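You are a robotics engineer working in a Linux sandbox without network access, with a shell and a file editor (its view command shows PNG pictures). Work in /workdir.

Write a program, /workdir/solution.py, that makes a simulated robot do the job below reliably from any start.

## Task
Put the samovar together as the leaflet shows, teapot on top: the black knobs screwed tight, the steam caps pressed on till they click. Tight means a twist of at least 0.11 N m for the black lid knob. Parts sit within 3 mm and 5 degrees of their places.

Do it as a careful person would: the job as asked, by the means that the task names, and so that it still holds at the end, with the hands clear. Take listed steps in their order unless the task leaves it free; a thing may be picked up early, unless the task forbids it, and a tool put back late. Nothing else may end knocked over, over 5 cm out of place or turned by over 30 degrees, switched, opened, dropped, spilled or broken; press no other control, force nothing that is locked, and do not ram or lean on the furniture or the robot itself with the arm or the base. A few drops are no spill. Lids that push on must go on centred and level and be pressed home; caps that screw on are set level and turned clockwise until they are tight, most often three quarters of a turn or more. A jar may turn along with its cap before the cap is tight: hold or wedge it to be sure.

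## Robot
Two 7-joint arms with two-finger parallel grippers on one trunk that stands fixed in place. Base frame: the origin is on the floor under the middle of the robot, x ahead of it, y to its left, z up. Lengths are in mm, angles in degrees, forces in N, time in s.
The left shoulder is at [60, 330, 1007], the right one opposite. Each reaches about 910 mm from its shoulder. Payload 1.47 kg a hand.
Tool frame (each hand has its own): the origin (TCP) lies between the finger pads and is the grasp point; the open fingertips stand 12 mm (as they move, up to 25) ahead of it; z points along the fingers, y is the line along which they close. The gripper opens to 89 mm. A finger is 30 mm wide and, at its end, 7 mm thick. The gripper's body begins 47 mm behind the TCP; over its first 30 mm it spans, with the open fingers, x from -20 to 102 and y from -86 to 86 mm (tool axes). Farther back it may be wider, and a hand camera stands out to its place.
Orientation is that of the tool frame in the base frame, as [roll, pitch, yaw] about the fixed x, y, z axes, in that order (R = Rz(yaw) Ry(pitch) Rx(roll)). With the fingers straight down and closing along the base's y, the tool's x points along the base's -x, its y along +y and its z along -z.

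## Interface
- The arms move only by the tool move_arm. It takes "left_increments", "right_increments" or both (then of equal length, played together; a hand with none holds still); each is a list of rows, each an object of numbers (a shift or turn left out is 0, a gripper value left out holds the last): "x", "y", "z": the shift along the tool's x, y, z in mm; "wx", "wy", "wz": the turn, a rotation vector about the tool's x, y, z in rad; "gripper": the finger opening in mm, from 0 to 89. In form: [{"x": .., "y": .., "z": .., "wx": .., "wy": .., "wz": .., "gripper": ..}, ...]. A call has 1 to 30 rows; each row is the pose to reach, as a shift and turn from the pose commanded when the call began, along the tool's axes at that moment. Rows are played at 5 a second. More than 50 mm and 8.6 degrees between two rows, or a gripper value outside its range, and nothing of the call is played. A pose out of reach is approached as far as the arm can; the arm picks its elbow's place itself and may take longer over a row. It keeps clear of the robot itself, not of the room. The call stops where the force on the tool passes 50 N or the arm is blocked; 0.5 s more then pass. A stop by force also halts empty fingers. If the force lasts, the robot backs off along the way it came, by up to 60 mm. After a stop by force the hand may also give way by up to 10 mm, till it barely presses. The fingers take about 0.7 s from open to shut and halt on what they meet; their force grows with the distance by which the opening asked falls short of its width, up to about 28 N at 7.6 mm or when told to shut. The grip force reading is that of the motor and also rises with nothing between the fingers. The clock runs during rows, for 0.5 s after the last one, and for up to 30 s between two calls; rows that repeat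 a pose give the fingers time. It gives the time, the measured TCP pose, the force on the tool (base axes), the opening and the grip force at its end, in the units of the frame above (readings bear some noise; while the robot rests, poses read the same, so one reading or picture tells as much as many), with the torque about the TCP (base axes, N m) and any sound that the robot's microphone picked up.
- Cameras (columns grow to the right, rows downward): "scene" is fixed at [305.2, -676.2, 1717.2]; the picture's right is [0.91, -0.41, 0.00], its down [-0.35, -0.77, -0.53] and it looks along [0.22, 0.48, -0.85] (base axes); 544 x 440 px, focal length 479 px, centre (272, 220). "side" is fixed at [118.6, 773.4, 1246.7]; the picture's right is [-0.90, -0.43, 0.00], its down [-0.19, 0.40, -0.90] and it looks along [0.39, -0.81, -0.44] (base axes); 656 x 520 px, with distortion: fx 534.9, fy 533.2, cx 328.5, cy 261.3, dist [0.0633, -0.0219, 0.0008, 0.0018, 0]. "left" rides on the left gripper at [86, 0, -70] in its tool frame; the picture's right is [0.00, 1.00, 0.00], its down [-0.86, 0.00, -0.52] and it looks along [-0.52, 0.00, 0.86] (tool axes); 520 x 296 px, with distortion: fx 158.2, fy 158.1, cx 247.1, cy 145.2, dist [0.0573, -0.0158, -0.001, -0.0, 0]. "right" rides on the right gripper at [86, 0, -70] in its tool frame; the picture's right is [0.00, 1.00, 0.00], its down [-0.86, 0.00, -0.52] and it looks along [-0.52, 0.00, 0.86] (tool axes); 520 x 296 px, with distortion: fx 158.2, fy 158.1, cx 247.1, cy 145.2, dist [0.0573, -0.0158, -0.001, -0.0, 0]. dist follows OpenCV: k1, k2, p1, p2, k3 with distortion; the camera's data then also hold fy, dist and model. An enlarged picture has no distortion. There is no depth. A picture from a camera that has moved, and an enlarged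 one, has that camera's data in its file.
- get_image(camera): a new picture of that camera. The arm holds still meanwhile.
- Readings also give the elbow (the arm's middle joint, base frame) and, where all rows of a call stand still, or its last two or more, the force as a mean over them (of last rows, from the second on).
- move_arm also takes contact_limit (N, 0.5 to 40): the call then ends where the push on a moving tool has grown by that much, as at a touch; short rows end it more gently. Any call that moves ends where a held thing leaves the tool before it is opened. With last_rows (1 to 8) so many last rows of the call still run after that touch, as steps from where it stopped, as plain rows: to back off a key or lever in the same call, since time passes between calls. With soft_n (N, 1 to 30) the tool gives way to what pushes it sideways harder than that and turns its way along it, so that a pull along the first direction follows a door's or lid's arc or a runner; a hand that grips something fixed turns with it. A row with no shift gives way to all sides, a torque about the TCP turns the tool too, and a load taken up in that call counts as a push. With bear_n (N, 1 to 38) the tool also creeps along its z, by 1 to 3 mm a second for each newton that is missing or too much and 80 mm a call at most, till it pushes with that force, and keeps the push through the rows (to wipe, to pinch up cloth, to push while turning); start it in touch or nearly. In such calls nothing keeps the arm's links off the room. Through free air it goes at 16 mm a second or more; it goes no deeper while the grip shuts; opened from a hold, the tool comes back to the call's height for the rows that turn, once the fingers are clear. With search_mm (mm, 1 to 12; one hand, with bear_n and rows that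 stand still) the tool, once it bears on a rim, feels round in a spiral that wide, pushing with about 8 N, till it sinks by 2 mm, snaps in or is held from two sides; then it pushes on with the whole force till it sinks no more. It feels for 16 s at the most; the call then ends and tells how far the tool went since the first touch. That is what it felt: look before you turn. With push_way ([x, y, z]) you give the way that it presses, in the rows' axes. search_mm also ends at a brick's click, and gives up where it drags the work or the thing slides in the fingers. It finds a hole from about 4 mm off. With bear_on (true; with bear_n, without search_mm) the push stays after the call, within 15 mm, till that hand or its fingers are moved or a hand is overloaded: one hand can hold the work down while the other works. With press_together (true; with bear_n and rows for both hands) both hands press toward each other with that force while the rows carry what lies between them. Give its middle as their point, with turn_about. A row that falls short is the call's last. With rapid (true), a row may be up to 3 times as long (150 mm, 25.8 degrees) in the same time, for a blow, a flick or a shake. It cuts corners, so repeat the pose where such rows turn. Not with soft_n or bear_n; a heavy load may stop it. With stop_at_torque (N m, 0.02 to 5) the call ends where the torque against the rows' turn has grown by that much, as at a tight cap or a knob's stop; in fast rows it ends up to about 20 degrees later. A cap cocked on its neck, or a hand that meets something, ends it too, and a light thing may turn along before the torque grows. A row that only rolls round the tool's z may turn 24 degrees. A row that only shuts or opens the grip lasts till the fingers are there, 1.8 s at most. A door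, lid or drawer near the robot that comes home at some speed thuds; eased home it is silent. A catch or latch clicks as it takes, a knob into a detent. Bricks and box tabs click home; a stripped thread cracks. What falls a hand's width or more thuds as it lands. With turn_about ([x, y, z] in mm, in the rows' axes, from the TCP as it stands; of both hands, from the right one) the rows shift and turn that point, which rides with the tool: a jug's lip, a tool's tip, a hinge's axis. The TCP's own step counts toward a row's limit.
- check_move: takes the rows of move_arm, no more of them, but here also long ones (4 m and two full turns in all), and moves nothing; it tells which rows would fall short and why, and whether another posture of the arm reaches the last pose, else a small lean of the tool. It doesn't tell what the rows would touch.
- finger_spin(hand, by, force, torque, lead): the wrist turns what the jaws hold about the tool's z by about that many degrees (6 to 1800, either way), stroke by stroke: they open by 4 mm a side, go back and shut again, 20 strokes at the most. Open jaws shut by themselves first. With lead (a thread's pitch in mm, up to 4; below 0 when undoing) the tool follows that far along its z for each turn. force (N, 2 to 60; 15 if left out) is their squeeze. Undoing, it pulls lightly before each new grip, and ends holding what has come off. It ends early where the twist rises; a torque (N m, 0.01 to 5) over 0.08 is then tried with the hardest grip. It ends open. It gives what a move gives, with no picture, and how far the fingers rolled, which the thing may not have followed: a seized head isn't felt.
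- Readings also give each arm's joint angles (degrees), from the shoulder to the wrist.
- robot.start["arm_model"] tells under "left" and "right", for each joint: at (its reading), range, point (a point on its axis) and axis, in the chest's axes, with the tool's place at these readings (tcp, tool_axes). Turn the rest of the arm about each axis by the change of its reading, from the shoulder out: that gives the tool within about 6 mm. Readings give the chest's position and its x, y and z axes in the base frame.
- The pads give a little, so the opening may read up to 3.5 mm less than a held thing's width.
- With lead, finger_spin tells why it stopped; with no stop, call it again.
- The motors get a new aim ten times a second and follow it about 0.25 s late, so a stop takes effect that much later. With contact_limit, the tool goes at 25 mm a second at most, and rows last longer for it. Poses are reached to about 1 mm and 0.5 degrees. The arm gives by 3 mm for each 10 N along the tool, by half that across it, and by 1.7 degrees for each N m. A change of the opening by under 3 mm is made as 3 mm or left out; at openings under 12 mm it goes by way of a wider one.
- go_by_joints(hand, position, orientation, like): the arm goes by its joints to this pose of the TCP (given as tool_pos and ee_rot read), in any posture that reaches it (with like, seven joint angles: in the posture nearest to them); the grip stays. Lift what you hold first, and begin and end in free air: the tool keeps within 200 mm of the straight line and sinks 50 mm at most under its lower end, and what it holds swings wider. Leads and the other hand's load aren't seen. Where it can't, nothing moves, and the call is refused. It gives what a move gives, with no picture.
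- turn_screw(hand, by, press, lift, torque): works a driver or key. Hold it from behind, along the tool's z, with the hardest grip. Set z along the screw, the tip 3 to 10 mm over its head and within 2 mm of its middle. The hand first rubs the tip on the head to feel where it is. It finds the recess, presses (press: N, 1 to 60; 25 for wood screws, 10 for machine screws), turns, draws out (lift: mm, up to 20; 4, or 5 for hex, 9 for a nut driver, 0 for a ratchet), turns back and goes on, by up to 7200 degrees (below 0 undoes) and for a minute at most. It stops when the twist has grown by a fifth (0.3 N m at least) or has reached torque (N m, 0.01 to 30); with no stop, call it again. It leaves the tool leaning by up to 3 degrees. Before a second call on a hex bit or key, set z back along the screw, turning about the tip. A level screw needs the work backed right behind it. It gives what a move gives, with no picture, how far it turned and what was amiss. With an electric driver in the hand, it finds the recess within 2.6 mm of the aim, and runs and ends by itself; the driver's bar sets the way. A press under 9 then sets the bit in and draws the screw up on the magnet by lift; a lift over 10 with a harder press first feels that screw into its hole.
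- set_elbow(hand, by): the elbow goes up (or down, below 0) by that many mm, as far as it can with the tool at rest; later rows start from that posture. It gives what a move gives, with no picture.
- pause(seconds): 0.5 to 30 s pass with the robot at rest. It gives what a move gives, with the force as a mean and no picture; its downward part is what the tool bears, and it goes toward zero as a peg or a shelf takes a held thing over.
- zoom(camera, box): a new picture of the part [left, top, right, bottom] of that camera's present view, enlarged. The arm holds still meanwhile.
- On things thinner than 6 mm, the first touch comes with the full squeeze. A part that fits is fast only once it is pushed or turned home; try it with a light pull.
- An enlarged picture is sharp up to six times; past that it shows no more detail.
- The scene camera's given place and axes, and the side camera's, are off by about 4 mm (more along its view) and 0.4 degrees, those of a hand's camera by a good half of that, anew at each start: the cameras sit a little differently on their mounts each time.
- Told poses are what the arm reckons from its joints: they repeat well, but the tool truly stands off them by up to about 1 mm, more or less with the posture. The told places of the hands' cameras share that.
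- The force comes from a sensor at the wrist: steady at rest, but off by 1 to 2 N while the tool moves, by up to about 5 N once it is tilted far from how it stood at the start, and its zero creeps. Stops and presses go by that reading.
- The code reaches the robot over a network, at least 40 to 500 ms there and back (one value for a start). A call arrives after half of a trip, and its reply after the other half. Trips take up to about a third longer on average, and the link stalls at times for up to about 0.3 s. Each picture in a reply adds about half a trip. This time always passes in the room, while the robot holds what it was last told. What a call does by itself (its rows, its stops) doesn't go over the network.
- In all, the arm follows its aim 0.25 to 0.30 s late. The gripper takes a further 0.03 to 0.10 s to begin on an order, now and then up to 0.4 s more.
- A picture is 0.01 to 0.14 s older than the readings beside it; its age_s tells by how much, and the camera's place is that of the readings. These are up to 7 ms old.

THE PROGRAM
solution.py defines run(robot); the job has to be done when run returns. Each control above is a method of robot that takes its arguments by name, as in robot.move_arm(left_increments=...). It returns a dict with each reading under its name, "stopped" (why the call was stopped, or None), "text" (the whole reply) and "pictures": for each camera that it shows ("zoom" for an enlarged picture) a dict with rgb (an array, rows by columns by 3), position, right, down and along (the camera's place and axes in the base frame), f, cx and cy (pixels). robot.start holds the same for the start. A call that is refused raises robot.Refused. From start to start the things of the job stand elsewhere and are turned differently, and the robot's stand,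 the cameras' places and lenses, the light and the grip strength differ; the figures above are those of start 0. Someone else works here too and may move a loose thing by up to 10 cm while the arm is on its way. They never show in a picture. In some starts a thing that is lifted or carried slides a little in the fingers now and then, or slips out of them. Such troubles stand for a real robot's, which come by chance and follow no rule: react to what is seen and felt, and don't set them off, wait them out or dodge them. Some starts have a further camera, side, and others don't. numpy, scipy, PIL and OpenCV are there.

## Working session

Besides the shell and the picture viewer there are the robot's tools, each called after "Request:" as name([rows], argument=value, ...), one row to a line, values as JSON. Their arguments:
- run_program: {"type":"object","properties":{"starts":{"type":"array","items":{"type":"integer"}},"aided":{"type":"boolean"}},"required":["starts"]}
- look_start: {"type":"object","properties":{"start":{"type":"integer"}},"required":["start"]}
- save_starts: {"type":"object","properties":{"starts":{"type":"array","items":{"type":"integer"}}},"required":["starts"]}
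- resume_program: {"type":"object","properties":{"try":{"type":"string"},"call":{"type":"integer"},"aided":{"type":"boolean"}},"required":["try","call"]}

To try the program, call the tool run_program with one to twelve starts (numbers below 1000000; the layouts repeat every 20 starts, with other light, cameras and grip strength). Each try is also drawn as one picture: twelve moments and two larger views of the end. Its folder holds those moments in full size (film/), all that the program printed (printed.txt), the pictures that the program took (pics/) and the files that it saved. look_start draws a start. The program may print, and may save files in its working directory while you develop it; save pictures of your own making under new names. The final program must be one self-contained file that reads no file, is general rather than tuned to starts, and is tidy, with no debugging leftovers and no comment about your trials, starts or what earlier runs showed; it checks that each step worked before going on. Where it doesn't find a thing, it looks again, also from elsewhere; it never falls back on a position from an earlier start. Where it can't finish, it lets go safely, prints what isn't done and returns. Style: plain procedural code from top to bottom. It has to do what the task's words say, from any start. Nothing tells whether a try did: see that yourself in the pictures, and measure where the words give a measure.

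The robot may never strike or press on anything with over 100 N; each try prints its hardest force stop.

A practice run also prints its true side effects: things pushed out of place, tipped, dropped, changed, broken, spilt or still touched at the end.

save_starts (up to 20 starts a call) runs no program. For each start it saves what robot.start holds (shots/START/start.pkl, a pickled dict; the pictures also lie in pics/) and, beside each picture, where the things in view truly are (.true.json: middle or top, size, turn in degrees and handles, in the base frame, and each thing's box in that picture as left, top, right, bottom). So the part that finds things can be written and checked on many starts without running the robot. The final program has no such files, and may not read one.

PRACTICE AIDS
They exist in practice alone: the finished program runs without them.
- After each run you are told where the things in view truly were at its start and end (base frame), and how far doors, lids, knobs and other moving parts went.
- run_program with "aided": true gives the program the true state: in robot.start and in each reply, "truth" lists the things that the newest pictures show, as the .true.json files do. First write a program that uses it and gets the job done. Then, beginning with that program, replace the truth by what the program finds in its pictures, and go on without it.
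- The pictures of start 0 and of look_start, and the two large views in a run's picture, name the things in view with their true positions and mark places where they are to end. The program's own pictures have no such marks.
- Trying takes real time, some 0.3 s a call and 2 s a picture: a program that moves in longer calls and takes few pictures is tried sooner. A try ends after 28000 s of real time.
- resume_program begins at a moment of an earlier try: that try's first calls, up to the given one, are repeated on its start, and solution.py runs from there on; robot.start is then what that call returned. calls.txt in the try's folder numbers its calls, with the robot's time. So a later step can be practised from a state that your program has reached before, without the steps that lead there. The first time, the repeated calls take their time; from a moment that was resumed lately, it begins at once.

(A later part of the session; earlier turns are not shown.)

```bash
cd /workdir; cat dev/a_geo.py dev/b_parts.py dev/c_fit.py
```

```text
from itertools import islice, product
from types import SimpleNamespace

import cv2
import numpy as np
from scipy import ndimage
from scipy.optimize import least_squares
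from scipy.spatial import cKDTree
from scipy.spatial.transform import Rotation


# ---------------------------------------------------------------- poses (4 x 4, mm, degrees)

def shift(x=0.0, y=0.0, z=0.0):
    pose = np.eye(4)
    pose[:3, 3] = x, y, z
    return pose


def turn(x=0.0, y=0.0, z=0.0):
    pose = np.eye(4)
    pose[:3, :3] = Rotation.from_rotvec([x, y, z], degrees=True).as_matrix()
    return pose


def inverse(pose):
    return np.linalg.inv(pose)


def place(pose, points):
    return np.asarray(points, float) @ pose[:3, :3].T + pose[:3, 3]


def moved(pose, step):
    """The pose shifted by step[:3] and turned about its own origin by step[3:], in the outer axes."""
    result = turn(*step[3:]) @ pose
    result[:3, 3] = pose[:3, 3] + step[:3]
    return result


def raised(pose, height):
    return shift(z=height) @ pose


def swung(pose, point, angle):
    """The pose turned about the upright axis through a point."""
    return shift(*point) @ turn(z=angle) @ shift(*-point) @ pose


def difference(start, end):
    """The step that takes start to end."""
    rotation = Rotation.from_matrix(end[:3, :3] @ start[:3, :3].T).as_rotvec(degrees=True)
    return np.r_[end[:3, 3] - start[:3, 3], rotation]


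def wrap(angle, period=360.0):
    return (angle + period / 2) % period - period / 2


def bearing(vector):
    return np.degrees(np.arctan2(vector[1], vector[0]))


def lean(pose):
    return np.degrees(np.arccos(np.clip(pose[2, 2], -1, 1)))


def length(vector):
    return float(np.linalg.norm(vector))


# ---------------------------------------------------------------- solids

GRID = 5


def solid(outline, depth, at, colour):
    """An anticlockwise outline, spun about z (depth None) or drawn out along z over depth."""
    outline = np.array(outline, float)
    corner = outline.min(0) - 1
    size = np.ceil((outline.max(0) + 1 - corner) * GRID).astype(int)
    filled = np.zeros(size[::-1], np.uint8)
    cv2.fillPoly(filled, [np.round(((outline - corner) * GRID - 0.5) * 16).astype(np.int32)], 1, shift=4)
    return {"outline": outline, "depth": depth, "at": np.eye(4) if at is None else at,
            "colour": colour, "corner": corner, "filled": filled > 0}


def lathe(colour, outline, at=None):
    return solid(outline, None, at, colour)


def prism(colour, outline, low, high, at=None):
    return solid(outline, (low, high), at, colour)


def block(colour, x, y, z, at=None):
    return prism(colour, [(x[0], y[0]), (x[1], y[0]), (x[1], y[1]), (x[0], y[1])], *z, at)


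def rods(colour, path, radius):
    result = []
    for start, end in zip(np.array(path[:-1], float), np.array(path[1:], float)):
        span = length(end - start)
        at = shift(*start) @ turn(z=bearing(end - start)) @ turn(y=np.degrees(np.arccos((end - start)[2] / span)))
        result.append(lathe(colour, [(0, 0), (radius, 0), (radius, span), (0, span)], at))
        result[-1]["open ends"] = True
    return result


def posed(solids, pose):
    return [dict(item, at=pose @ item["at"]) for item in solids]


def inside(item, points):
    """Which of the points, given in the solid's own frame, lie in it."""
    if item["depth"] is None:
        first, second, within = np.hypot(points[..., 0], points[..., 1]), points[..., 2], True
    else:
        first, second = points[..., 0], points[..., 1]
        within = (points[..., 2] > item["depth"][0]) & (points[..., 2] < item["depth"][1])
    rows, columns = item["filled"].shape
    column = np.clip((first - item["corner"][0]) * GRID, 0, columns - 1).astype(int)
    row = np.clip((second - item["corner"][1]) * GRID, 0, rows - 1).astype(int)
    return item["filled"][row, column] & within


def bounds(item):
    low, high = item["outline"].min(0), item["outline"].max(0)
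    if item["depth"] is None:
        return np.array([-high[0], -high[0], low[1]]), np.array([high[0], high[0], high[1]])
    return np.r_[low, item["depth"][0]], np.r_[high, item["depth"][1]]


def hidden(solids, points, eye):
    """Which points the solids hide from the eye."""
    result = np.zeros(len(points), bool)
    for item in solids:
        back = inverse(item["at"])
        start = place(back, points)
        way = place(back, eye) - start
        span = np.linalg.norm(way, axis=1)
        way = way / span[:, None] + 1e-9
        low, high = bounds(item)
        enter = np.minimum((low - start) / way, (high - start) / way).max(1).clip(0.7)
        leave = np.minimum(np.maximum((low - start) / way, (high - start) / way).min(1), span)
        rays = np.flatnonzero((leave > enter) & ~result)
        if len(rays):
            steps = np.linspace(0, 1, int((leave - enter)[rays].max() / 0.8) + 2)
            along = enter[rays, None] + (leave - enter)[rays, None] * steps
            result[rays] = inside(item, start[rays, None] + along[..., None] * way[rays, None]).any(1)
    return result


def stretch(start, end, spacing):
    count = max(1, int(round(length(end - start) / spacing)))
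    return start + (end - start) * ((np.arange(count) + 0.5) / count)[:, None]


def ring(radius, height, spacing):
    angles = np.linspace(0, 2 * np.pi, max(8, int(2 * np.pi * radius / spacing)), endpoint=False)
    return np.column_stack([radius * np.cos(angles), radius * np.sin(angles), np.full(len(angles), height)])


def outward(outline):
    sides = np.roll(outline, -1, axis=0) - outline
    return np.column_stack([sides[:, 1], -sides[:, 0]]) / np.linalg.norm(sides, axis=1)[:, None]


def lathe_edges(item, eye, spacing):
    outline, normals = item["outline"], outward(item["outline"])
    for index, (radius, height) in enumerate(outline):
        before, after = normals[index - 1], normals[index]
        if radius > 0 and not item.get("open ends"):
            points = ring(radius, height, spacing)
            radial = points * [1, 1, 0] / radius
            first, second = radial * before[0] + [0, 0, before[1]], radial * after[0] + [0, 0, after[1]]
            facing = [((eye - points) * normal).sum(1) > 0 for normal in (first, second)]
            keep = (facing[0] | facing[1]) if before @ after < 0.82 else (facing[0] ^ facing[1])
            yield points[keep], np.cross([0, 0, 1], radial)[keep], (first + second)[keep]
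        next_radius, next_height = outline[(index + 1) % len(outline)]
        if after[0] > 0.05:
            cosine = (radius - after[1] * (eye[2] - height) / after[0]) / max(length(eye[:2]), 1e-6)
            for side in (1, -1) if abs(cosine) < 1 else ():
                angle = np.arctan2(eye[1], eye[0]) + side * np.arccos(cosine)
                radial = np.array([np.cos(angle), np.sin(angle), 0])
                start, end = radial * radius + [0, 0, height], radial * next_radius + [0, 0, next_height]
                yield stretch(start, end, spacing), end - start, radial * after[0] + [0, 0, after[1]]


def prism_edges(item, spacing):
    outline, normals = item["outline"], outward(item["outline"])
    for index, corner in enumerate(outline):
        start, end = np.r_[corner, item["depth"][0]], np.r_[corner, item["depth"][1]]
        yield stretch(start, end, spacing), end - start, np.r_[normals[index - 1] + normals[index], 0]
        for height, side in zip(item["depth"], (-1, 1)):
            start, end = np.r_[corner, height], np.r_[outline[(index + 1) % len(outline)], height]
            yield stretch(start, end, spacing), end - start, np.r_[normals[index], side]


def visible_edges(solids, eye, spacing, screens=()):
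    """Points on the edges and outlines that the eye sees, and the edges' directions there."""
    points, ways, lifted = [], [], []
    for item in solids:
        spun = item["depth"] is None
        own_eye = place(inverse(item["at"]), eye)
        for spots, way, out in lathe_edges(item, own_eye, spacing) if spun else prism_edges(item, spacing):
            out = out / np.linalg.norm(out, axis=-1, keepdims=True)
            way = way / np.linalg.norm(way, axis=-1, keepdims=True)
            points.append(place(item["at"], spots))
            lifted.append(place(item["at"], spots + 0.4 * out))
            ways.append(np.broadcast_to(way, spots.shape) @ item["at"][:3, :3].T)
    points, ways, lifted = np.vstack(points), np.vstack(ways), np.vstack(lifted)
    seen = ~hidden(list(solids) + list(screens), lifted, eye)
    return points[seen], ways[seen]


def surface(solids, spacing):
    """Points spread over the solids' surfaces."""
    points = []
    for item in solids:
        outline = item["outline"]
        rim = np.vstack([outline] + [stretch(a, b, spacing) for a, b in zip(outline, np.roll(outline, -1, axis=0))])
        if item["depth"] is None:
            spots = [ring(radius, height, spacing) for radius, height in rim if radius > 0]
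        else:
            low, high = item["depth"]
            heights = np.linspace(low, high, int((high - low) / spacing) + 2)
            spots = [np.column_stack([rim, np.full(len(rim), height)]) for height in heights]
        points.append(place(item["at"], np.vstack(spots)))
    return np.vstack(points)


# ---------------------------------------------------------------- the parts; z = 0 is where each stands

ALONG_X = turn(y=90)
UPRIGHT_XZ = turn(x=90)

TAP_AT = shift(-107.9, 0, 0)
STUDS = [shift(0, 48, 0), shift(0, -48, 0)]
VENTS = [shift(48, 0, 0), shift(-48, 0, 0)]

BOILER = [
    lathe("brass", [(0, 36.5), (42, 36.5), (29, 45.5), (29, 58.5), (48, 65), (62.5, 79), (71.3, 99), (72, 120),
                    (70.5, 145), (63.8, 171), (65, 172), (65, 175), (61.3, 175), (60.4, 172), (67, 145), (67, 99),
                    (62, 85), (48, 73), (35, 70), (24.5, 70), (24.5, 100), (28.5, 109.7), (25.9, 109.7), (22.4, 103),
                    (22.4, 70), (0, 70)]),
    lathe("brass", [(0, 67.5), (8, 67.5), (11.9, 71.4), (11.9, 99.4), (8.9, 99.4), (7.3, 97.8), (7.3, 75.2),
                    (0, 75.2)], TAP_AT),
    *rods("brass", [(-74, 0, 85.5), (-97, 0, 85.5)], 6.9),
    *rods("brass", [(-119, 0, 85.5), (-133, 0, 84.5), (-138.6, 0, 78.3), (-141, 0, 61)], 4.9),
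    block("brass", (-54.3, 54.3), (-54.3, 54.3), (32.6, 36.5)),
    block("brass", (-54.3, 54.3), (-54.3, 54.3), (9.5, 12.6)),
    block("brass", (-52.8, -25.9), (-52.8, 52.8), (12.6, 32.6)),
    block("brass", (25.9, 52.8), (-52.8, 52.8), (12.6, 32.6)),
    *[item for x in (44, -44) for y in (44, -44) for item in rods("brass", [(x, y, 0), (x, y, 9.5)], 7)],
    *[item for side in (90, -90) for item in rods("brown", [(-21, side, 149), (21, side, 149)], 7)],
]

SHAPES = {
    "boiler": BOILER,
    "plug": [lathe("brass", [(0, 0), (5.6, 0), (6.9, 1.3), (6.9, 24), (11, 24), (11, 26.8), (5, 29), (0, 29)]),
             prism("black", [(-4.5, 28.6), (4.5, 28.6), (16.6, 37.6), (18, 49.8), (9, 57.8), (-9, 57.8), (-18, 49.8),
                             (-16.6, 37.6)], -4.9, 4.9, UPRIGHT_XZ)],
    "pan": [block("black", (-63.8, 18.4), (-25.3, 25.3), (0, 2.1)),
            block("black", (-63.8, 18.4), (-25.3, -23.4), (2.1, 18.2)),
            block("black", (-63.8, 18.4), (23.4, 25.3), (2.1, 18.2)),
            block("black", (-63.8, -61.5), (-23.4, 23.4), (2.1, 18.2)),
            block("brass", (18.4, 21.3), (-29.8, 29.8), (0, 18.7)),
            *rods("brass", [(21.3, 0, 9.6), (43.4, 0, 9.6)], 3.7),
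            lathe("black", [(0, 43.4), (5.8, 43.4), (8.2, 46.6), (8.2, 61.4), (5.6, 64.3), (0, 64.3)],
                  shift(z=9.6) @ ALONG_X)],
    "tube": [lathe("copper", [(20.6, 0), (21.85, 0), (21.85, 145), (20.6, 145)])],
    "basket": [lathe("black", [(0, 0), (15.8, 0), (18.6, 3), (18.6, 100.2), (21.4, 100.2), (21.4, 112.1),
                               (16.8, 112.1), (16.8, 3), (0, 3)])],
    "lid": [lathe("brass", [(55, 0), (57.4, 0), (57.4, 7), (65.9, 7), (65.9, 9), (48, 10.5), (26.9, 11), (25.9, 30),
                            (22.3, 30), (22.3, 8.3), (55, 7)]),
            *[lathe("steel", [(0, 10), (3, 10), (3, 19.8), (1.9, 21.2), (0, 21.2)], at) for at in STUDS],
            *[lathe("brass", [(0, 10), (4, 10), (4, 17.9), (2.9, 19.1), (0, 19.1)], at) for at in VENTS]],
    "knob": [lathe("black", [(0, 0), (6.9, 0), (6.9, 10.8), (11.5, 13.8), (11.5, 23.8), (8, 26.8), (0, 26.8)])],
    "cap": [lathe("copper", [(0, 0), (8, 0), (8, 11.7), (3.7, 14.8), (0, 14.8)])],
    "crown": [lathe("brass", [(22.3, 0), (25.9, 0), (25.9, 28), (35.7, 35.6), (42.5, 49.9), (38.9, 49.9),
                              (30.9, 40.9), (30.9, 36), (22.3, 36)])],
    "teapot": [lathe("green", [(0, 0), (28.8, 0), (28.8, 6.2), (37.6, 14.2), (41.2, 24), (41.1, 33), (37, 43.8),
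                               (27.5, 52.9), (27.5, 62.9), (25.2, 62.9), (25.2, 49), (0, 49)]),
               *rods("green", [(42, 0, 25), (54.2, 0, 32.7)], 6),
               *rods("green", [(54.2, 0, 32.7), (58.6, 0, 47.1)], 4.9),
               *rods("green", [(58.6, 0, 47.1), (67.6, 0, 57)], 3.7),
               *rods("green", [(-36, 0, 45.6), (-55.9, 0, 49.7), (-63.5, 0, 45.2), (-65.5, 0, 37), (-63.7, 0, 29.6),
                               (-58.6, 0, 25.9), (-43, 0, 22)], 3.8)],
    "strainer": [lathe("steel", [(0, 0), (19, 0), (23.2, 4.9), (23.2, 33.9), (26.45, 33.9), (26.45, 43.9),
                                 (21.8, 43.9), (21, 5), (0, 2)])],
    "teapot lid": [lathe("green", [(0, 0), (19.2, 0), (20.5, 6.8), (26.4, 6.8), (26.4, 8.8), (18, 11), (5.1, 13.5),
                                   (0, 13.5)]),
                   lathe("black", [(0, 13.5), (5.1, 13.5), (7.95, 17.7), (7.95, 26.7), (5, 29.7), (0, 29.7)])],
    "ring": [lathe("brown", [(7, 0), (21, 0), (21, 16), (7, 16)])],
    "leaflet": [prism("paper", [(0, 0), (190, 0), (185, 265)], -210, 210, UPRIGHT_XZ)],
}

CLOUDS = {name: surface(solids, 12 if name == "leaflet" else 5) for name, solids in SHAPES.items()}
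HEIGHTS = {name: cloud[:, 2].max() for name, cloud in CLOUDS.items()}

# A thing looks the same after 1 / symmetry of a turn.
ROUND = 24
SYMMETRY = dict.fromkeys(SHAPES, ROUND) | {"boiler": 1, "pan": 1, "teapot": 1, "leaflet": 1, "plug": 2, "lid": 2}


# ---------------------------------------------------------------- fitting shapes to pictures

def project(view, points):
    """Pixel places (column, row) of points, and their depths."""
    local = place(inverse(view["camera"]), points)
    depth = local[..., 2]
    x, y = local[..., 0] / np.maximum(depth, 1), local[..., 1] / np.maximum(depth, 1)
    if view.get("dist") is not None:
        k1, k2, p1, p2, _ = view["dist"]
        square = np.minimum(x * x + y * y, 4)
        radial = 1 + k1 * square + k2 * square ** 2
        x, y = (x * radial + 2 * p1 * x * y + p2 * (square + 2 * x * x),
                y * radial + p1 * (square + 2 * y * y) + 2 * p2 * x * y)
    return np.stack([view["cx"] + view["f"] * x, view["cy"] + view.get("fy", view["f"]) * y], -1) - 0.5, depth


def in_picture(view, pixels, margin=0):
    rows, columns = view["rgb"].shape[:2]
    return ((pixels >= margin) & (pixels <= np.array([columns, rows]) - 1 - margin)).all(-1)


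def sample(image, pixels):
    flat = pixels.reshape(-1, 2).astype(np.float32)
    flat = np.vstack([flat, np.zeros((-len(flat) % 512, 2), np.float32)]).reshape(-1, 512, 2)
    values = cv2.remap(image, flat, None, cv2.INTER_LINEAR)
    return values.reshape(-1, *image.shape[2:])[:pixels[..., 0].size].reshape(pixels.shape[:-1] + image.shape[2:])


def slopes(view):
    """The picture's colour slopes along its columns and rows, in units of its grain."""
    if "slopes" not in view:
        image = cv2.GaussianBlur(np.sqrt(view["rgb"].astype(np.float32) + 8), (0, 0), 1.0)
        both = cv2.Sobel(image, cv2.CV_32F, 1, 0), cv2.Sobel(image, cv2.CV_32F, 0, 1)
        grain = max(float(np.percentile(np.linalg.norm(both[0], axis=2), 40)), 0.12)
        view["slopes"] = both[0] / grain, both[1] / grain
    return view["slopes"]


def edge_strength(view, pixels, normals):
    """How clearly (0 to 1) an edge with the given normal runs through each pixel."""
    by_column, by_row = (sample(image, pixels) for image in slopes(view))
    across = np.linalg.norm(by_column * normals[..., :1] + by_row * normals[..., 1:], axis=-1)
    along = np.linalg.norm(by_row * normals[..., :1] - by_column * normals[..., 1:], axis=-1)
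    return np.maximum(across - along, 0)


def edges_in_view(view, solids, pose, screens=(), spacing=5.0):
    """The visible edge points of solids at a pose (own frame), with their pixels and picture normals."""
    back = inverse(pose)
    eye = place(back, view["camera"][:3, 3])
    middle = solids[0]["at"][:3, 3] + [0, 0, bounds(solids[0])[1][2]]
    points, ways = visible_edges(solids, eye, spacing * length(eye - middle) / view["f"], posed(screens, back))
    pixels, depth = project(view, place(pose, points))
    way = project(view, place(pose, points + 0.2 * ways))[0] - pixels
    size = np.linalg.norm(way, axis=1)
    keep = (depth > 20) & (size > 0.04 * view["f"] / np.maximum(depth, 20)) & in_picture(view, pixels, 3)
    return points[keep], pixels[keep], (way[:, ::-1] * [1, -1])[keep] / size[keep, None]


def match_edges(view, pixels, normals, reach):
    """For each expected edge pixel, the offset along its normal of the edge in the picture, and a weight."""
    offsets = np.arange(-reach, reach + 0.25, 0.5)
    spots = pixels[:, None] + offsets[:, None] * normals[:, None]
    along = normals[:, None, ::-1] * [1, -1]
    strength = sum(edge_strength(view, spots + step * along, normals[:, None]) for step in (-1.5, 0, 1.5)) / 3
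    middle = strength[:, 1:-1]
    peaks = (middle >= strength[:, :-2]) & (middle > strength[:, 2:])
    merit = peaks * middle / (middle + 4) * np.exp(-(offsets[1:-1] / reach) ** 2)
    best, each = merit.argmax(1) + 1, np.arange(len(pixels))
    before, top, after = strength[each, best - 1], strength[each, best], strength[each, best + 1]
    fine = (0.25 * (before - after) / np.minimum(before - 2 * top + after, -1e-6)).clip(-0.25, 0.25)
    return offsets[best] + fine, (merit.max(1) > 0) * top ** 2 / (top ** 2 + 9)


def best_slide(view, pixels, normals, reach):
    """The slide in the picture, up to reach pixels, that lays the expected edges on real ones; and its merit."""
    if "edge maps" not in view:
        rows, columns = view["rgb"].shape[:2]
        grid = np.stack(np.meshgrid(np.arange(columns), np.arange(rows)), -1)
        maps = [edge_strength(view, grid, np.array([np.cos(angle), np.sin(angle)], np.float32))
                for angle in np.arange(8) * np.pi / 8]
        view["edge maps"] = [cv2.GaussianBlur(each ** 2 / (each ** 2 + 16), (0, 0), 1.2) for each in maps]
    reach = int(reach) + 1
    maps = [np.pad(each, reach) for each in view["edge maps"]]
    kinds = np.round(np.arctan2(normals[:, 1], normals[:, 0]) / (np.pi / 8)).astype(int) % 8
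    total = np.zeros((2 * reach + 1, 2 * reach + 1), np.float32)
    for kind, (column, row) in zip(kinds, np.round(pixels).astype(int)):
        total += maps[kind][row:row + 2 * reach + 1, column:column + 2 * reach + 1]
    row, column = np.unravel_index(total.argmax(), total.shape)
    return np.array([column, row]) - reach, total.max() / max(len(pixels), 30)


def adjust(views, solids, poses_of, freedom, screens=(), first=0.0):
    """Find the values for which poses_of(values), one pose of the solids for each view, lays them on their
    edges. freedom: how far from zero each value is likely to be. Gives the values and the share of edges found."""
    freedom = np.array(freedom, float)
    nudges = np.diag(freedom)[freedom > 0]
    scaled, share = (first / freedom.clip(1e-9))[freedom > 0], 0.0
    for reach in (7, 5, 3.5, 2.5, 2.5):
        poses = poses_of(scaled @ nudges)
        nudged = [poses_of(scaled @ nudges + 0.01 * nudge) for nudge in nudges]
        effects, offsets, weights = [], [], []
        for index, view in enumerate(views):
            points, pixels, normals = edges_in_view(view, solids, poses[index], screens)
            if len(points) < 12:
                continue
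            offset, weight = match_edges(view, pixels, normals, reach)
            slides = np.array([project(view, place(each[index], points))[0] - pixels for each in nudged])
            effects.append((slides * normals).sum(2).T * 100)
            offsets.append(offset)
            weights.append(weight)
        if not effects:
            return scaled @ nudges, 0.0
        effect, offset, weight = np.vstack(effects), np.concatenate(offsets), np.concatenate(weights)
        step = np.zeros(len(nudges))
        for _ in range(6):
            trust = weight / (1 + ((offset - effect @ step) / (0.3 * reach)) ** 2) ** 2 / 4
            step = np.linalg.solve(effect.T @ (effect * trust[:, None]) + np.eye(len(step)),
                                   effect.T @ (offset * trust) - scaled)
        scaled = scaled + step
        share = float((weight * (abs(offset - effect @ step) < 1.3)).mean())
    return scaled @ nudges, share


def fit(view, solids, pose, freedom, screens=(), search=0.0, about=None):
    """Lay solids on their edges in a picture. freedom: how far the pose may be off along and about the axes of
    the frame about; search: how far (mm) to look round first. Gives the pose and the share of edges found."""
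    about = shift(*pose[:3, 3]) if about is None else about
    first = np.zeros(6)

    def varied(step):
        return about @ moved(np.eye(4), first + step) @ inverse(about) @ pose

    if search:
        points, pixels, normals = edges_in_view(view, solids, pose, screens)
        if len(points) < 12:
            return pose, 0.0
        middle = place(pose, points.mean(0))
        pixel, depth = project(view, middle)
        slide = best_slide(view, pixels, normals, search * view["f"] / depth)[0]
        effect = (project(view, middle + (about[:3, :3] * freedom[:3]).T * 0.01)[0] - pixel).T * 100
        first[:3] = np.linalg.solve(effect.T @ effect + np.eye(3) * 0.1, effect.T @ slide) * freedom[:3]
    step, share = adjust([view], solids, lambda values: [varied(values)], freedom, screens)
    return varied(step), share


def best_fit(view, solids, poses, *arguments):
    """The best of the fits from several first guesses."""
    return max((fit(view, solids, pose, *arguments) for pose in poses), key=lambda result: result[1])


def fit_mount(views, boiler):
    """From views of the boiler from several sides: how the camera really sits on its mount, and the boiler."""
    def poses_of(values):
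        mount, pose = moved(np.eye(4), values[:6]), moved(boiler, np.r_[values[6:9], 0, 0, values[9]])
        return [view["camera"] @ inverse(view["camera"] @ mount) @ shift(*slack) @ pose
                for view, slack in zip(views, values[10:].reshape(-1, 3))]

    def misses(scaled):
        pixels = [project(view, place(pose, marks))[0] - project(view, place(seen, marks))[0]
                  for view, pose, seen in zip(views, poses_of(np.r_[scaled * freedom[:10], no_slack]), found)]
        return np.r_[np.ravel(pixels) / 2, scaled]

    marks, no_slack = [(0, 0, 175), (-110, 0, 100), (0, 0, 100)], np.zeros(3 * len(views))
    freedom = np.r_[2.5, 2.5, 5, [0.25] * 3, 20, 20, 0.7, 3, no_slack + 0.3]
    share, values = 0.0, np.zeros(len(freedom))
    for angle in (0, 0, -4, 4):
        found = [fit(view, BOILER, pose @ turn(z=angle), (5, 5, 5, 0, 0, 1), search=12)[0]
                 for view, pose in zip(views, poses_of(values))]
        rough = np.r_[least_squares(misses, np.zeros(10), loss="soft_l1").x * freedom[:10], no_slack]
        fine, fine_share = adjust(views, BOILER, poses_of, freedom, first=rough)
        if fine_share > share:
            values, share = fine, fine_share
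    return moved(np.eye(4), values[:6]), moved(boiler, np.r_[values[6:9], 0, 0, values[9]]), share
```

```bash
cd /workdir; cat dev/d_arm.py dev/e_find.py
```

```text
# ---------------------------------------------------------------- the arms

TABLE_HEIGHT = 740.0
AHEAD, UP = np.array([1.0, 0.0, 0.0]), np.array([0.0, 0.0, 1.0])
UPPER_ARM, FOREARM, WRIST_OFFSET, HAND_LENGTH = 297.7, 351.2, 76.0, 247.0
SHORTEST, LONGEST = 215.0, 638.0
WIDEST = 89.0
EASY_JOINTS = [-50, -25, 0, 115, 0, 88, 0]

cell = SimpleNamespace()


class Trouble(Exception):
    """A step did not go as planned."""


def downward(azimuth, tilt=0.0):
    """The fingers down, the camera toward the azimuth; a positive tilt raises the camera."""
    return turn(z=azimuth) @ turn(x=180) @ turn(y=tilt)


def fingertip(opening):
    return float(np.interp(opening, [0, 15, 30, 50, 70, 89], [24.5, 25.6, 25.2, 23.0, 18.8, 12.4]))


def note(reply):
    for hand, arm in cell.arms.items():
        arm.pose = shift(*reply[hand + "_tool_pos"])
        arm.pose[:3, :3] = Rotation.from_euler("xyz", reply[hand + "_ee_rot"], degrees=True).as_matrix()
        arm.opening, arm.joints = reply[hand + "_opening"], np.array(reply[hand + "_joint angles"], float)
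        arm.force = np.array(reply.get(hand + "_mean force", reply[hand + "_contact_force"]), float)
        arm.torque = np.array(reply[hand + "_torque"], float)
    cell.heard += str(reply.get("heard") or "")
    return reply


def order(control, **arguments):
    try:
        return note(getattr(cell.robot, control)(**arguments))
    except cell.robot.Refused as refusal:
        raise Trouble(f"the robot refused a move: {refusal}") from None


def between(start, end, stride=40.0, angle=8.0):
    step = difference(start, end)
    count = max(1, int(np.ceil(max(length(step[:3]) / stride, length(step[3:]) / angle))))
    return [moved(start, step * (index + 1) / count) for index in range(count)]


def play(arm, corners, stride=40.0, opening=None, **options):
    """Send the tool straight from pose to pose, until something stops it. Gives the last reply."""
    poses = [pose for start, end in zip([arm.aim] + corners, corners) for pose in between(start, end, stride)]
    for first in range(0, len(poses), 20):
        rows = []
        for pose in poses[first:first + 20]:
            step = difference(np.eye(4), inverse(arm.aim) @ pose)
            rows.append(dict(zip(("x", "y", "z", "wx", "wy", "wz"), np.r_[step[:3], np.radians(step[3:])].tolist())))
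            if opening is not None:
                rows[-1]["gripper"] = float(opening)
        reply = order("move_arm", **{arm.hand + "_increments": rows}, **options)
        miss = difference(pose, arm.pose)
        if reply["stopped"] or abs(miss).max() > 15:
            arm.aim = arm.pose
            break
        if "contact_limit" in options:
            arm.aim = pose
        else:
            arm.aim = moved(pose, 0.4 * miss) if abs(miss).max() < 1.2 else arm.pose
    return reply


def glide(arm, *corners, **options):
    """A move through free air."""
    reply = play(arm, [*corners, corners[-1]], **options)
    if not reply["stopped"] and 1.5 < abs(difference(corners[-1], arm.pose)).max() < 15:
        reply = play(arm, [corners[-1]] * 2)
    if reply["stopped"]:
        raise Trouble(reply["stopped"].split(";")[0])
    if abs(difference(corners[-1], arm.pose)).max() > 4:
        arm.shunned.append(corners[-1])
        raise Trouble(f"the {arm.hand} hand fell short")


def fingers(arm, opening):
    order("move_arm", **{arm.hand + "_increments": [{"gripper": float(min(opening, WIDEST))}]})


# ---------------------------------------------------------------- reach and room

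def posture(arm, pose):
    """The wrist's distance from the shoulder, its roll and bend, and places along the wrist and forearm."""
    axis = pose[:3, 2]
    flange = pose[:3, 3] - HAND_LENGTH * axis
    side = flange - arm.shoulder - ((flange - arm.shoulder) @ axis) * axis
    side /= length(side)
    wrist = flange - WRIST_OFFSET * side
    span = length(wrist - arm.shoulder)
    way = (wrist - arm.shoulder) / span
    rise = (UP - way[2] * way) / length(UP - way[2] * way)
    along = (UPPER_ARM ** 2 - FOREARM ** 2 + span ** 2) / (2 * span)
    elbow = arm.shoulder + along * way + np.sqrt(max(UPPER_ARM ** 2 - along ** 2, 0)) * rise
    roll = np.degrees(np.arccos(np.clip(side @ pose[:3, 0], -1, 1)))
    bend = np.degrees(np.arctan2((wrist - elbow) @ side, (wrist - elbow) @ axis))
    return span, roll, bend, np.vstack([flange, np.linspace(wrist, elbow, 8)])


def strain(arm, pose):
    """What a pose costs the arm: nothing in the middle of its range, endless outside it."""
    span, roll, bend, _ = posture(arm, pose)
    if not SHORTEST <= span <= LONGEST or roll > 163 or bend < 5 or pose[0, 3] < 170:
        return np.inf
    across = -arm.side * pose[1, 3]
    failed = any(length(pose[:3, 3] - other[:3, 3]) < 50 and abs(pose - other)[:3, :3].max() < 0.35
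                 for other in arm.shunned)
    return (max(span - 570, 290 - span, 0) / 12 + max(roll - 130, 0) / 6 + max(35 - bend, 0) / 5
            + max(across - 100, 0) / 15 + 30 * failed)


def hand_boxes(opening):
    """The gripper in the tool frame, as boxes (x, y and z from and to) and how far each is rounded out."""
    tip, half = fingertip(opening), opening / 2
    finger = [(-15, 15, half, half + 7, tip - 40, tip, 0),
              (-8, 8, half + 7, half + 12, tip - 40, tip - 9, 0),
              (-18, 18, half + 2, half + 24, tip - 56, tip - 38, 0),
              (-8, 8, 12, min(88, half + 54), -92, tip - 52, 0)]
    body = [(-24, 24, -56, 56, -80, -47, 0), (-38, 38, -45, 45, -155, -80, 0), (-57, -30, -20, 20, -120, -80, 0),
            (38, 85, -20, 20, -130, -90, 0), (93, 93, -12, 12, -85, -85, 20), (0, 0, 0, 0, -255, -190, 45)]
    return np.array(finger + [(a, b, -d, -c, *rest) for a, b, c, d, *rest in finger] + body, float)


def box_gap(pose, boxes, balls):
    """How far the boxes at a pose are from the nearest of the balls (x, y, z, radius), up to 30 mm."""
    low, high, rounding = boxes[:, 0:6:2], boxes[:, 1:6:2], boxes[:, 6]
    local = (balls[:, :3] - pose[:3, 3]) @ pose[:3, :3]
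    near = ((local > low.min(0) - 50) & (local < high.max(0) + 50)).all(1)
    beyond = np.maximum(low - local[near, None], local[near, None] - high)
    gaps = np.linalg.norm(beyond.clip(0), axis=2) + beyond.max(2).clip(None, 0) - rounding - balls[near, 3:]
    return gaps.min(initial=30.0)


def extent(pose, boxes, way):
    """How far along a direction the boxes at a pose reach."""
    local = way @ pose[:3, :3]
    return way @ pose[:3, 3] + (np.maximum(boxes[:, 0:6:2] * local, boxes[:, 1:6:2] * local).sum(1) + boxes[:, 6]).max()


def over_table(point, margin=0.0):
    return bool(((point[:2] > cell.top[0] + margin) & (point[:2] < cell.top[1] - margin)).all())


def table_gap(pose, boxes):
    """How far the boxes are from the table's top and from the wall behind it."""
    return min(-extent(pose, boxes, -UP) - cell.table, cell.top[1, 0] + 15 - extent(pose, boxes, AHEAD))


def part_box(name):
    return np.r_[np.column_stack([CLOUDS[name].min(0), CLOUDS[name].max(0)]).ravel(), 0][None]


def balls_of(name, pose, radius=0.0):
    return np.column_stack([place(pose, CLOUDS[name]), np.full(len(CLOUDS[name]), radius)])


def others(*without):
    return [thing for thing in cell.things if thing.pose is not None and all(thing is not each for each in without)]


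def scenery(*without):
    """Small balls all over what stands about; larger ones where its place is known less well."""
    balls = [balls_of(thing.name, thing.pose, 0 if thing.fitted else 6) for thing in others(*without)]
    return np.vstack(balls + [np.zeros((1, 4))])


def arm_gap(arm, pose, opening, balls):
    joints = posture(arm, pose)[3]
    tall = balls[balls[:, 2] > joints[:, 2].min() - 100]
    forearm = np.linalg.norm(tall[:, None, :3] - joints, axis=2).min(initial=200) - 62
    return min(box_gap(pose, hand_boxes(opening), balls), forearm)


def free_gap(arm, pose, opening, balls):
    """How far the arm and its load are from the table and the balls."""
    gaps = [arm_gap(arm, pose, opening, balls), table_gap(pose, hand_boxes(opening))]
    if arm.load:
        box = part_box(arm.load.name)
        gaps += [box_gap(pose @ arm.hold, box, balls), table_gap(pose @ arm.hold, box)]
        gaps += [] if over_table(pose[:3, 3], 20) else [10]
    return min(gaps)


# ---------------------------------------------------------------- travelling

SIDESTEPS = ((0, 0, 0), (-70, 0, 10), (0, 9, 10), (0, -9, 10), (60, 0, 10))


def to_polar(arm, pose):
    """Distance and heading from the shoulder, height, and the tool's spin and lean as seen from there."""
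    offset = pose[:3, 3] - arm.shoulder
    local = turn(z=-bearing(offset)) @ pose @ turn(x=180)
    swing = np.cross(UP, local[:3, 2])
    swing *= lean(local) / max(length(swing), 1e-9)
    return np.r_[length(offset[:2]), bearing(offset), pose[2, 3], bearing((turn(*-swing) @ local)[:3, 0]), swing[:2]]


def from_polar(arm, values):
    """The pose for such values, drawn in or pushed out to where the arm reaches."""
    distance, heading, height, spin = values[:4]
    for _ in range(6):
        pose = (shift(*arm.shoulder[:2], height) @ turn(z=heading) @ shift(x=distance) @ turn(*values[4:])
                @ downward(spin))
        span = posture(arm, pose)[0]
        if SHORTEST <= span <= LONGEST:
            break
        distance += np.clip(span, SHORTEST + 2, LONGEST - 2) - span
    return pose


def routes(arm, goal, sidesteps):
    """Ways to a goal round the shoulder, with a step aside at each end: the low ones first, then higher ones and
    ones nearer the robot."""
    ends = np.array([to_polar(arm, arm.pose), to_polar(arm, goal)])
    roll = arm.joints[6] * arm.side
    ends[0, 3] = roll + wrap(ends[0, 3] - roll)
    aside = ends + np.pad(sidesteps, ((0, 0), (0, 3)))
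    lowest = aside[:, 2].min()
    for height in [lowest] + [level for level in cell.table + np.arange(110, 520, 45) if level > lowest + 15]:
        for distance in (np.inf, 480, 340):
            over = [np.r_[end[:2], max(end[2], height), end[3:]] for end in aside]
            near = [np.r_[min(end[0], distance), end[1:]] for end in over]
            corners = [ends[0], aside[0], over[0], *near, over[1], aside[1], ends[1]]
            poses = []
            for start, end in zip(corners, corners[1:]):
                step = end - start
                far = length([step[0], np.radians(step[1]) * max(start[0], end[0]), step[2]])
                count = int(np.ceil(max(far / 32, length([step[1] + step[3], *step[4:]]) / 7) - 0.01))
                poses += [from_polar(arm, start + step * (index + 1) / count) for index in range(count)]
            yield poses[:-1] + [goal]


def free_route(arm, goal, opening):
    """The first route that keeps well clear of everything, or else the one that keeps clearest."""
    balls = scenery(arm.load)
    wanted = min(25, *(free_gap(arm, end, opening, balls) - 1 for end in (arm.pose, goal)))
    best, best_gap = None, min(wanted, 8) - 3
    for sidesteps in sorted(product(SIDESTEPS, repeat=2), key=np.count_nonzero):
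        for poses in routes(arm, goal, sidesteps):
            gap = wanted
            for pose in poses[:-1]:
                gap = min(gap, free_gap(arm, pose, opening, balls)) if posture(arm, pose)[0] < LONGEST + 3 else -np.inf
                if gap <= best_gap:
                    break
            if gap > best_gap:
                best, best_gap = poses, gap
            if gap == wanted:
                return best
        if best_gap >= min(wanted - 1, 9):
            break
    if best is None:
        arm.shunned.append(goal)
        raise Trouble(f"there is no free way for the {arm.hand} hand")
    return best


def travel(arm, goal, opening=None):
    """Bring the tool to a pose; the other arm makes room first."""
    if cell.working and cell.working is not arm:
        park(cell.working)
    cell.working, arm.way_out = arm, None
    glide(arm, *free_route(arm, goal, max(arm.opening, opening or 0)), opening=opening)


def wound(arm):
    return abs(arm.joints[2]) > 40


def park(arm):
    """Take the hand out to the side, and there set the elbow upright again."""
    travel(arm, from_polar(arm, np.array([380, 50 * arm.side, cell.table + 360, 0, 0, 0])))
    if wound(arm):
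        angles = Rotation.from_matrix(arm.pose[:3, :3]).as_euler("xyz", degrees=True)
        order("go_by_joints", hand=arm.hand, position=arm.pose[:3, 3].tolist(), orientation=angles.tolist(),
              like=EASY_JOINTS)
        arm.aim = arm.pose
    cell.working = None


# ---------------------------------------------------------------- finding things by their colours

# How much a pixel speaks for a material. The pixel is: hidden, table, shade, dark, light, yellow, red, brown, green.
EVIDENCE = {
    "brass": (0, -1, -0.2, -0.1, 0.0, 1.0, -0.2, -0.2, -0.3),
    "copper": (0, -1, 0.1, 0.0, -0.3, -0.5, 1.0, 0.4, -1.0),
    "brown": (0, -1, 0.0, 0.1, -0.2, -1.0, 0.2, 1.0, -1.0),
    "black": (0, -1, 0.5, 1.0, 0.2, -0.5, -1.0, -0.4, -0.5),
    "steel": (0, -0.5, 0.1, 0.3, 1.0, -0.5, -1.0, -0.5, -0.7),
    "green": (0, -1, 0.0, 0.0, 0.2, -0.7, -1.0, -1.0, 1.0),
    "paper": (0, -4, -2.0, 0.5, 1.0, 0.3, 0.3, 0.3, 0.3),
}
WEIGHTS = np.array(list(EVIDENCE.values()), np.float32)
SIZES = {name: float(np.prod(np.ptp(cloud, axis=0)) ** (1 / 3)) for name, cloud in CLOUDS.items()}


def skin(solids, spacing):
    """Points all over the solids, each with the number of its material."""
    points = [surface([item], spacing) for item in solids]
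    return np.vstack(points), np.repeat([list(EVIDENCE).index(item["colour"]) for item in solids],
                                        [len(each) for each in points])


SKINS = {name: skin(solids, SIZES[name] / 16) for name, solids in SHAPES.items()}


def tints(view):
    """Each pixel's brightness, redness and greenness, on a scale of ratios."""
    logs = np.log(cv2.GaussianBlur(view["rgb"].astype(np.float32), (0, 0), 0.8) + 6)
    return logs @ np.array([[1 / 3, 1, -0.5], [1 / 3, 0, 1], [1 / 3, -1, -0.5]], np.float32)


def table_grid(low, high, spacing):
    steps = [np.arange(start, end, spacing) for start, end in zip(low, high)]
    return np.stack(np.meshgrid(*steps, [cell.table]), -1)[:, :, 0]


def table_tint(views):
    """The tint of the blue table top in a camera's pictures."""
    grid, seen = table_grid((200, -600), (850, 600), 8).reshape(-1, 3), []
    for view in views:
        pixels, depth = project(view, grid)
        seen.append(sample(tints(view), pixels[in_picture(view, pixels) & (depth > 50)]))
    seen = np.vstack(seen)
    seen = seen[seen[:, 0] > np.percentile(seen[:, 0], 20)]
    bluest = np.median(seen[seen[:, 1] < np.percentile(seen[:, 1], 40)], axis=0)
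    return np.median(seen[(abs(seen - bluest) < (0.4, 0.12, 0.05)).all(1)], axis=0)


def pixel_kinds(view):
    if "kinds" not in view:
        bright, red, green = np.moveaxis(tints(view) - view["arm"].tint, -1, 0)
        plain = (abs(red) < 0.17) & (abs(green) < 0.055)
        tests = [plain & (bright > -0.45), plain, (green > 0.055) & (red < 0.3),
                 (red > 0.45) & (green > 0.045) | (red > 0.3) & (green > 0.09), (red > 0.75) & (green <= 0.045),
                 (red > 0.25) & (green < -0.04), bright < -0.35]
        view["kinds"] = np.select(tests, [1, 2, 8, 5, 6, 7, 3], 4).astype(np.uint8)
    return view["kinds"]


def measure_table(views):
    """Note how far the table top reaches."""
    grid = table_grid((0, -1000), (1200, 1000), 5)
    blue = np.zeros(grid.shape[:2], bool)
    for view in views:
        pixels, depth = project(view, grid)
        blue |= in_picture(view, pixels) & (depth > 50) & (sample(np.float32(pixel_kinds(view) == 1), pixels) > 0.9)
    patches = ndimage.label(ndimage.binary_opening(blue, iterations=3))[0]
    top = grid[patches == np.bincount(patches.ravel())[1:].argmax() + 1]
    cell.top = np.percentile(top[:, :2], [0.2, 99.8], axis=0)


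def rays(view, pixels, height):
    """Where the rays through pixels meet a level."""
    local = np.concatenate([(pixels + 0.5 - (view["cx"], view["cy"])) / view["f"], np.ones_like(pixels[..., :1])], -1)
    ways, eye = local @ view["camera"][:3, :3].T, view["camera"][:3, 3]
    return eye + ways * (height - eye[2]) / np.minimum(ways[..., 2:], -1e-3)


def unexplained(view, known):
    """The kinds of the pixels that show the table, or something on it that is not among the known things."""
    rows, columns = view["rgb"].shape[:2]
    spots = rays(view, np.stack(np.meshgrid(np.arange(columns), np.arange(rows)), -1), cell.table)[..., :2]
    covered = np.uint8(((spots < cell.top[0] + 4) | (spots > cell.top[1] - 4)).any(-1))
    for item in view["hand"] + [item for thing in known for item in posed(SHAPES[thing.name], thing.pose)]:
        pixels, depth = project(view, surface([item], 15))
        if (depth > 15).any():
            hull = cv2.convexHull(np.int32(pixels[depth > 15].clip(-5000, 5000)))
            cv2.fillConvexPoly(covered, hull, 1)
            cv2.polylines(covered, [hull], True, 1, 6)
    return pixel_kinds(view) * (1 - covered)


def agreement(scenes, name, pose, shifts):
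    """For each shift of a thing, how much its pixels speak for it, and how many of them tell anything."""
    points, materials = place(pose, SKINS[name][0]), SKINS[name][1]
    total, count = np.zeros(len(shifts)), np.zeros(len(shifts))
    for view, kinds in scenes:
        pixels, depth = project(view, points)
        if not in_picture(view, pixels).any() or depth.min() < 20:
            continue
        order = np.argsort(depth)
        cells = np.floor(pixels[order] * depth.mean() / view["f"] * 10 / SIZES[name]) @ (1, 4096)
        _, first, members = np.unique(cells, return_index=True, return_counts=True)
        front = order[first[members > 1]]
        spots = project(view, points[front] + shifts[:, None])[0]
        index = np.round(spots).astype(int).clip(0, np.array(kinds.shape[::-1]) - 1)
        seen = kinds[index[..., 1], index[..., 0]] * in_picture(view, spots)
        total += WEIGHTS[materials[front], seen].sum(1)
        count += (seen > 0).sum(1)
    return total, count


def likely_spots(scenes, name, height):
    """Places at a height over which a thing's colours show, the clearest first."""
    weights, found = WEIGHTS[np.unique(SKINS[name][1])].max(0).clip(-0.3), []
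    for view, kinds in scenes:
        width = int(0.7 * SIZES[name] * view["f"] / (view["camera"][2, 3] - cell.table)) | 1
        image = cv2.blur(cv2.blur(weights[kinds], (width, width)), (width // 2 | 1, width // 2 | 1))
        peaks = np.argwhere((image == ndimage.maximum_filter(image, 2 * width)) & (image > 0.12))
        found += [(image[row, column], rays(view, np.array([column, row]), height)) for row, column in peaks]
    spots = []
    for _, spot in sorted(found, key=lambda item: -item[0]):
        if over_table(spot) and all(length(spot - other) > 0.4 * SIZES[name] for other in spots):
            spots.append(spot)
    return spots[:7]


def resting(name, pose):
    """The pose raised or lowered until the thing touches the table."""
    return raised(pose, cell.table - place(pose, CLOUDS[name])[:, 2].min())


def rests(name):
    """The ways in which a thing can lie on a table, upright first."""
    cloud = CLOUDS[name] - CLOUDS[name].mean(0)
    azimuths = range(0, 360, 15) if SYMMETRY[name] < ROUND else [0]
    poses = [[turn(y=tilt) @ turn(z=azimuth) for azimuth in azimuths] for tilt in range(0, 181, 2)]
    heights = np.array([[-(cloud @ pose[2, :3]).min() for pose in row] for row in poses])
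    found = [np.eye(4)]
    for row, column in np.argwhere(heights <= ndimage.minimum_filter(heights, (9, 5), mode=("nearest", "wrap"))):
        if all(poses[row][column][2] @ (other @ turn(z=360 / SYMMETRY[name] * half))[2] < 0.97
               for other in found for half in (0, 1)):
            found.append(poses[row][column])
    return found


def shift_grid(reach, count):
    steps = np.linspace(-reach, reach, count)
    return np.stack(np.meshgrid(steps, steps, [0.0]), -1).reshape(-1, 3)


def best_placing(scenes, name, poses, reach):
    """Of the poses, each shifted about by up to reach, the one that the colours speak for most."""
    shifts = shift_grid(reach, 9)
    scores = np.array([agreement(scenes, name, pose, shifts)[0] for pose in poses])
    which, where = np.unravel_index(scores.argmax(), scores.shape)
    return scores.max(), shift(*shifts[where]) @ poses[which]


def stud_turn(views, pose):
    """The lid's pose turned so that its studs lie where steel shows on the brass."""
    angles = np.arange(0, 360, 2)
    spots = np.array([place(pose @ turn(z=angle) @ STUDS[0], [(0, 0, 17), (0, 0, 20)]) for angle in angles])
    paler = np.zeros(len(angles))
    for view in views:
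        pixels = project(view, spots)[0]
        red = np.where(in_picture(view, pixels, 2).all(1), sample(tints(view)[..., 1], pixels).mean(1), np.nan)
        paler += np.nan_to_num(np.minimum(np.roll(red, 5), np.roll(red, -5)) - red).clip(0, 0.6)
    return pose @ turn(z=angles[paler.reshape(2, -1).sum(0).argmax()])


def lay_on_edges(views, name, pose, slack, known):
    """Fit a thing that rests on the table to its edges in some views. Gives its pose and the share of edges found."""
    middle = place(pose, CLOUDS[name].mean(0))
    views = [view for view in views if in_picture(view, project(view, place(pose, CLOUDS[name]))[0]).mean() > 0.3]
    cover = [item for thing in known for item in posed(SHAPES[thing.name], thing.pose)]
    upright = lean(pose) < 5
    freedom = (slack, slack, 0 if upright and SYMMETRY[name] == ROUND else 6, 0 if upright else 3)
    level = np.cross(UP, pose[:3, 2]) / max(length(pose[:2, 2]), 1e-6)

    def varied(values):
        return resting(name, shift(*middle + (*values[:2], 0)) @ turn(z=values[2]) @ turn(*level * values[3])
                       @ shift(*-middle) @ pose)

    values, share = adjust(views, SHAPES[name], lambda values: [varied(values)] * len(views), freedom, cover)
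    return varied(values), share


def guesses(scenes, name, fallen):
    """Poses of a thing that the colours speak for, the likeliest first; none is much like another."""
    size, centre, options = SIZES[name], CLOUDS[name].mean(0), []
    for spot in likely_spots(scenes, name, cell.table + min(HEIGHTS[name], size) / 2):
        near = [(view, kinds) for view, kinds in scenes if in_picture(view, project(view, spot)[0], -size / 2)]
        for rest in rests(name) if fallen else [np.eye(4)]:
            angles = range(0, 360 // SYMMETRY[name] if lean(rest) % 180 < 1 else 360, 15)
            angles = range(-20, 21, 10) if name == "leaflet" else angles
            for first in range(0, len(angles), 6):
                poses = [resting(name, shift(*spot) @ turn(z=angle) @ rest @ shift(*-centre))
                         for angle in angles[first:first + 6]]
                pose = best_placing(near, name, poses, 0.6 * size)[1]
                for reach in (0.15 * size, 8) if size > 100 else (0.12 * size,):
                    poses = [swung(pose, place(pose, centre), angle) for angle in (0, -4, 4, -8, 8)]
                    score, pose = best_placing(near, name, poses, reach)
                options.append((score, pose))
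    kept = []
    for _, pose in sorted(options, key=lambda option: -option[0]):
        axes = slice(2, 3) if SYMMETRY[name] == ROUND or name == "lid" else slice(0, 3)
        if all(length(pose[:3, 3] - other[:3, 3]) > size / 3 or abs(pose - other)[:3, axes].max() > 0.3
               for other in kept):
            kept.append(pose)
    return kept


def scenes_of(views, known):
    return [(view, unexplained(view, known)) for view in views]


def judge(scenes, name, pose, slack, known):
    """Fit a thing to some scenes. Gives its pose, and how well edges and colours bear it out: 0 if they do not."""
    pose, share = lay_on_edges([view for view, _ in scenes], name, pose, slack, known)
    total, count = agreement(scenes, name, pose, np.zeros((1, 3)))
    colour = total[0] / (count[0] + 15)
    return pose, (colour + share) * (colour > 0.15 and share > 0.35)


def find(name, views, known, fallen):
    """A thing's pose on the table, among what the known things leave unexplained in the views; or None."""
    def best_of(poses):
        return max((judge(scenes, name, pose, SIZES[name] / 8, known) for pose in poses), key=lambda each: each[1])

    scenes = scenes_of(views, known)
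    poses = guesses(scenes, name, fallen)
    if not poses:
        return None
    pose, merit = best_of(poses[:12 if fallen else 4])
    if SIZES[name] > 100:
        pose, merit = best_of([pose @ shift(y=offset) for offset in (0, -8, 8, -16, 16)]
                              + [swung(pose, place(pose, CLOUDS[name].mean(0)), angle) for angle in (-4, 4)])
    if not merit:
        return None
    return stud_turn(views, pose) if name == "lid" else pose
```

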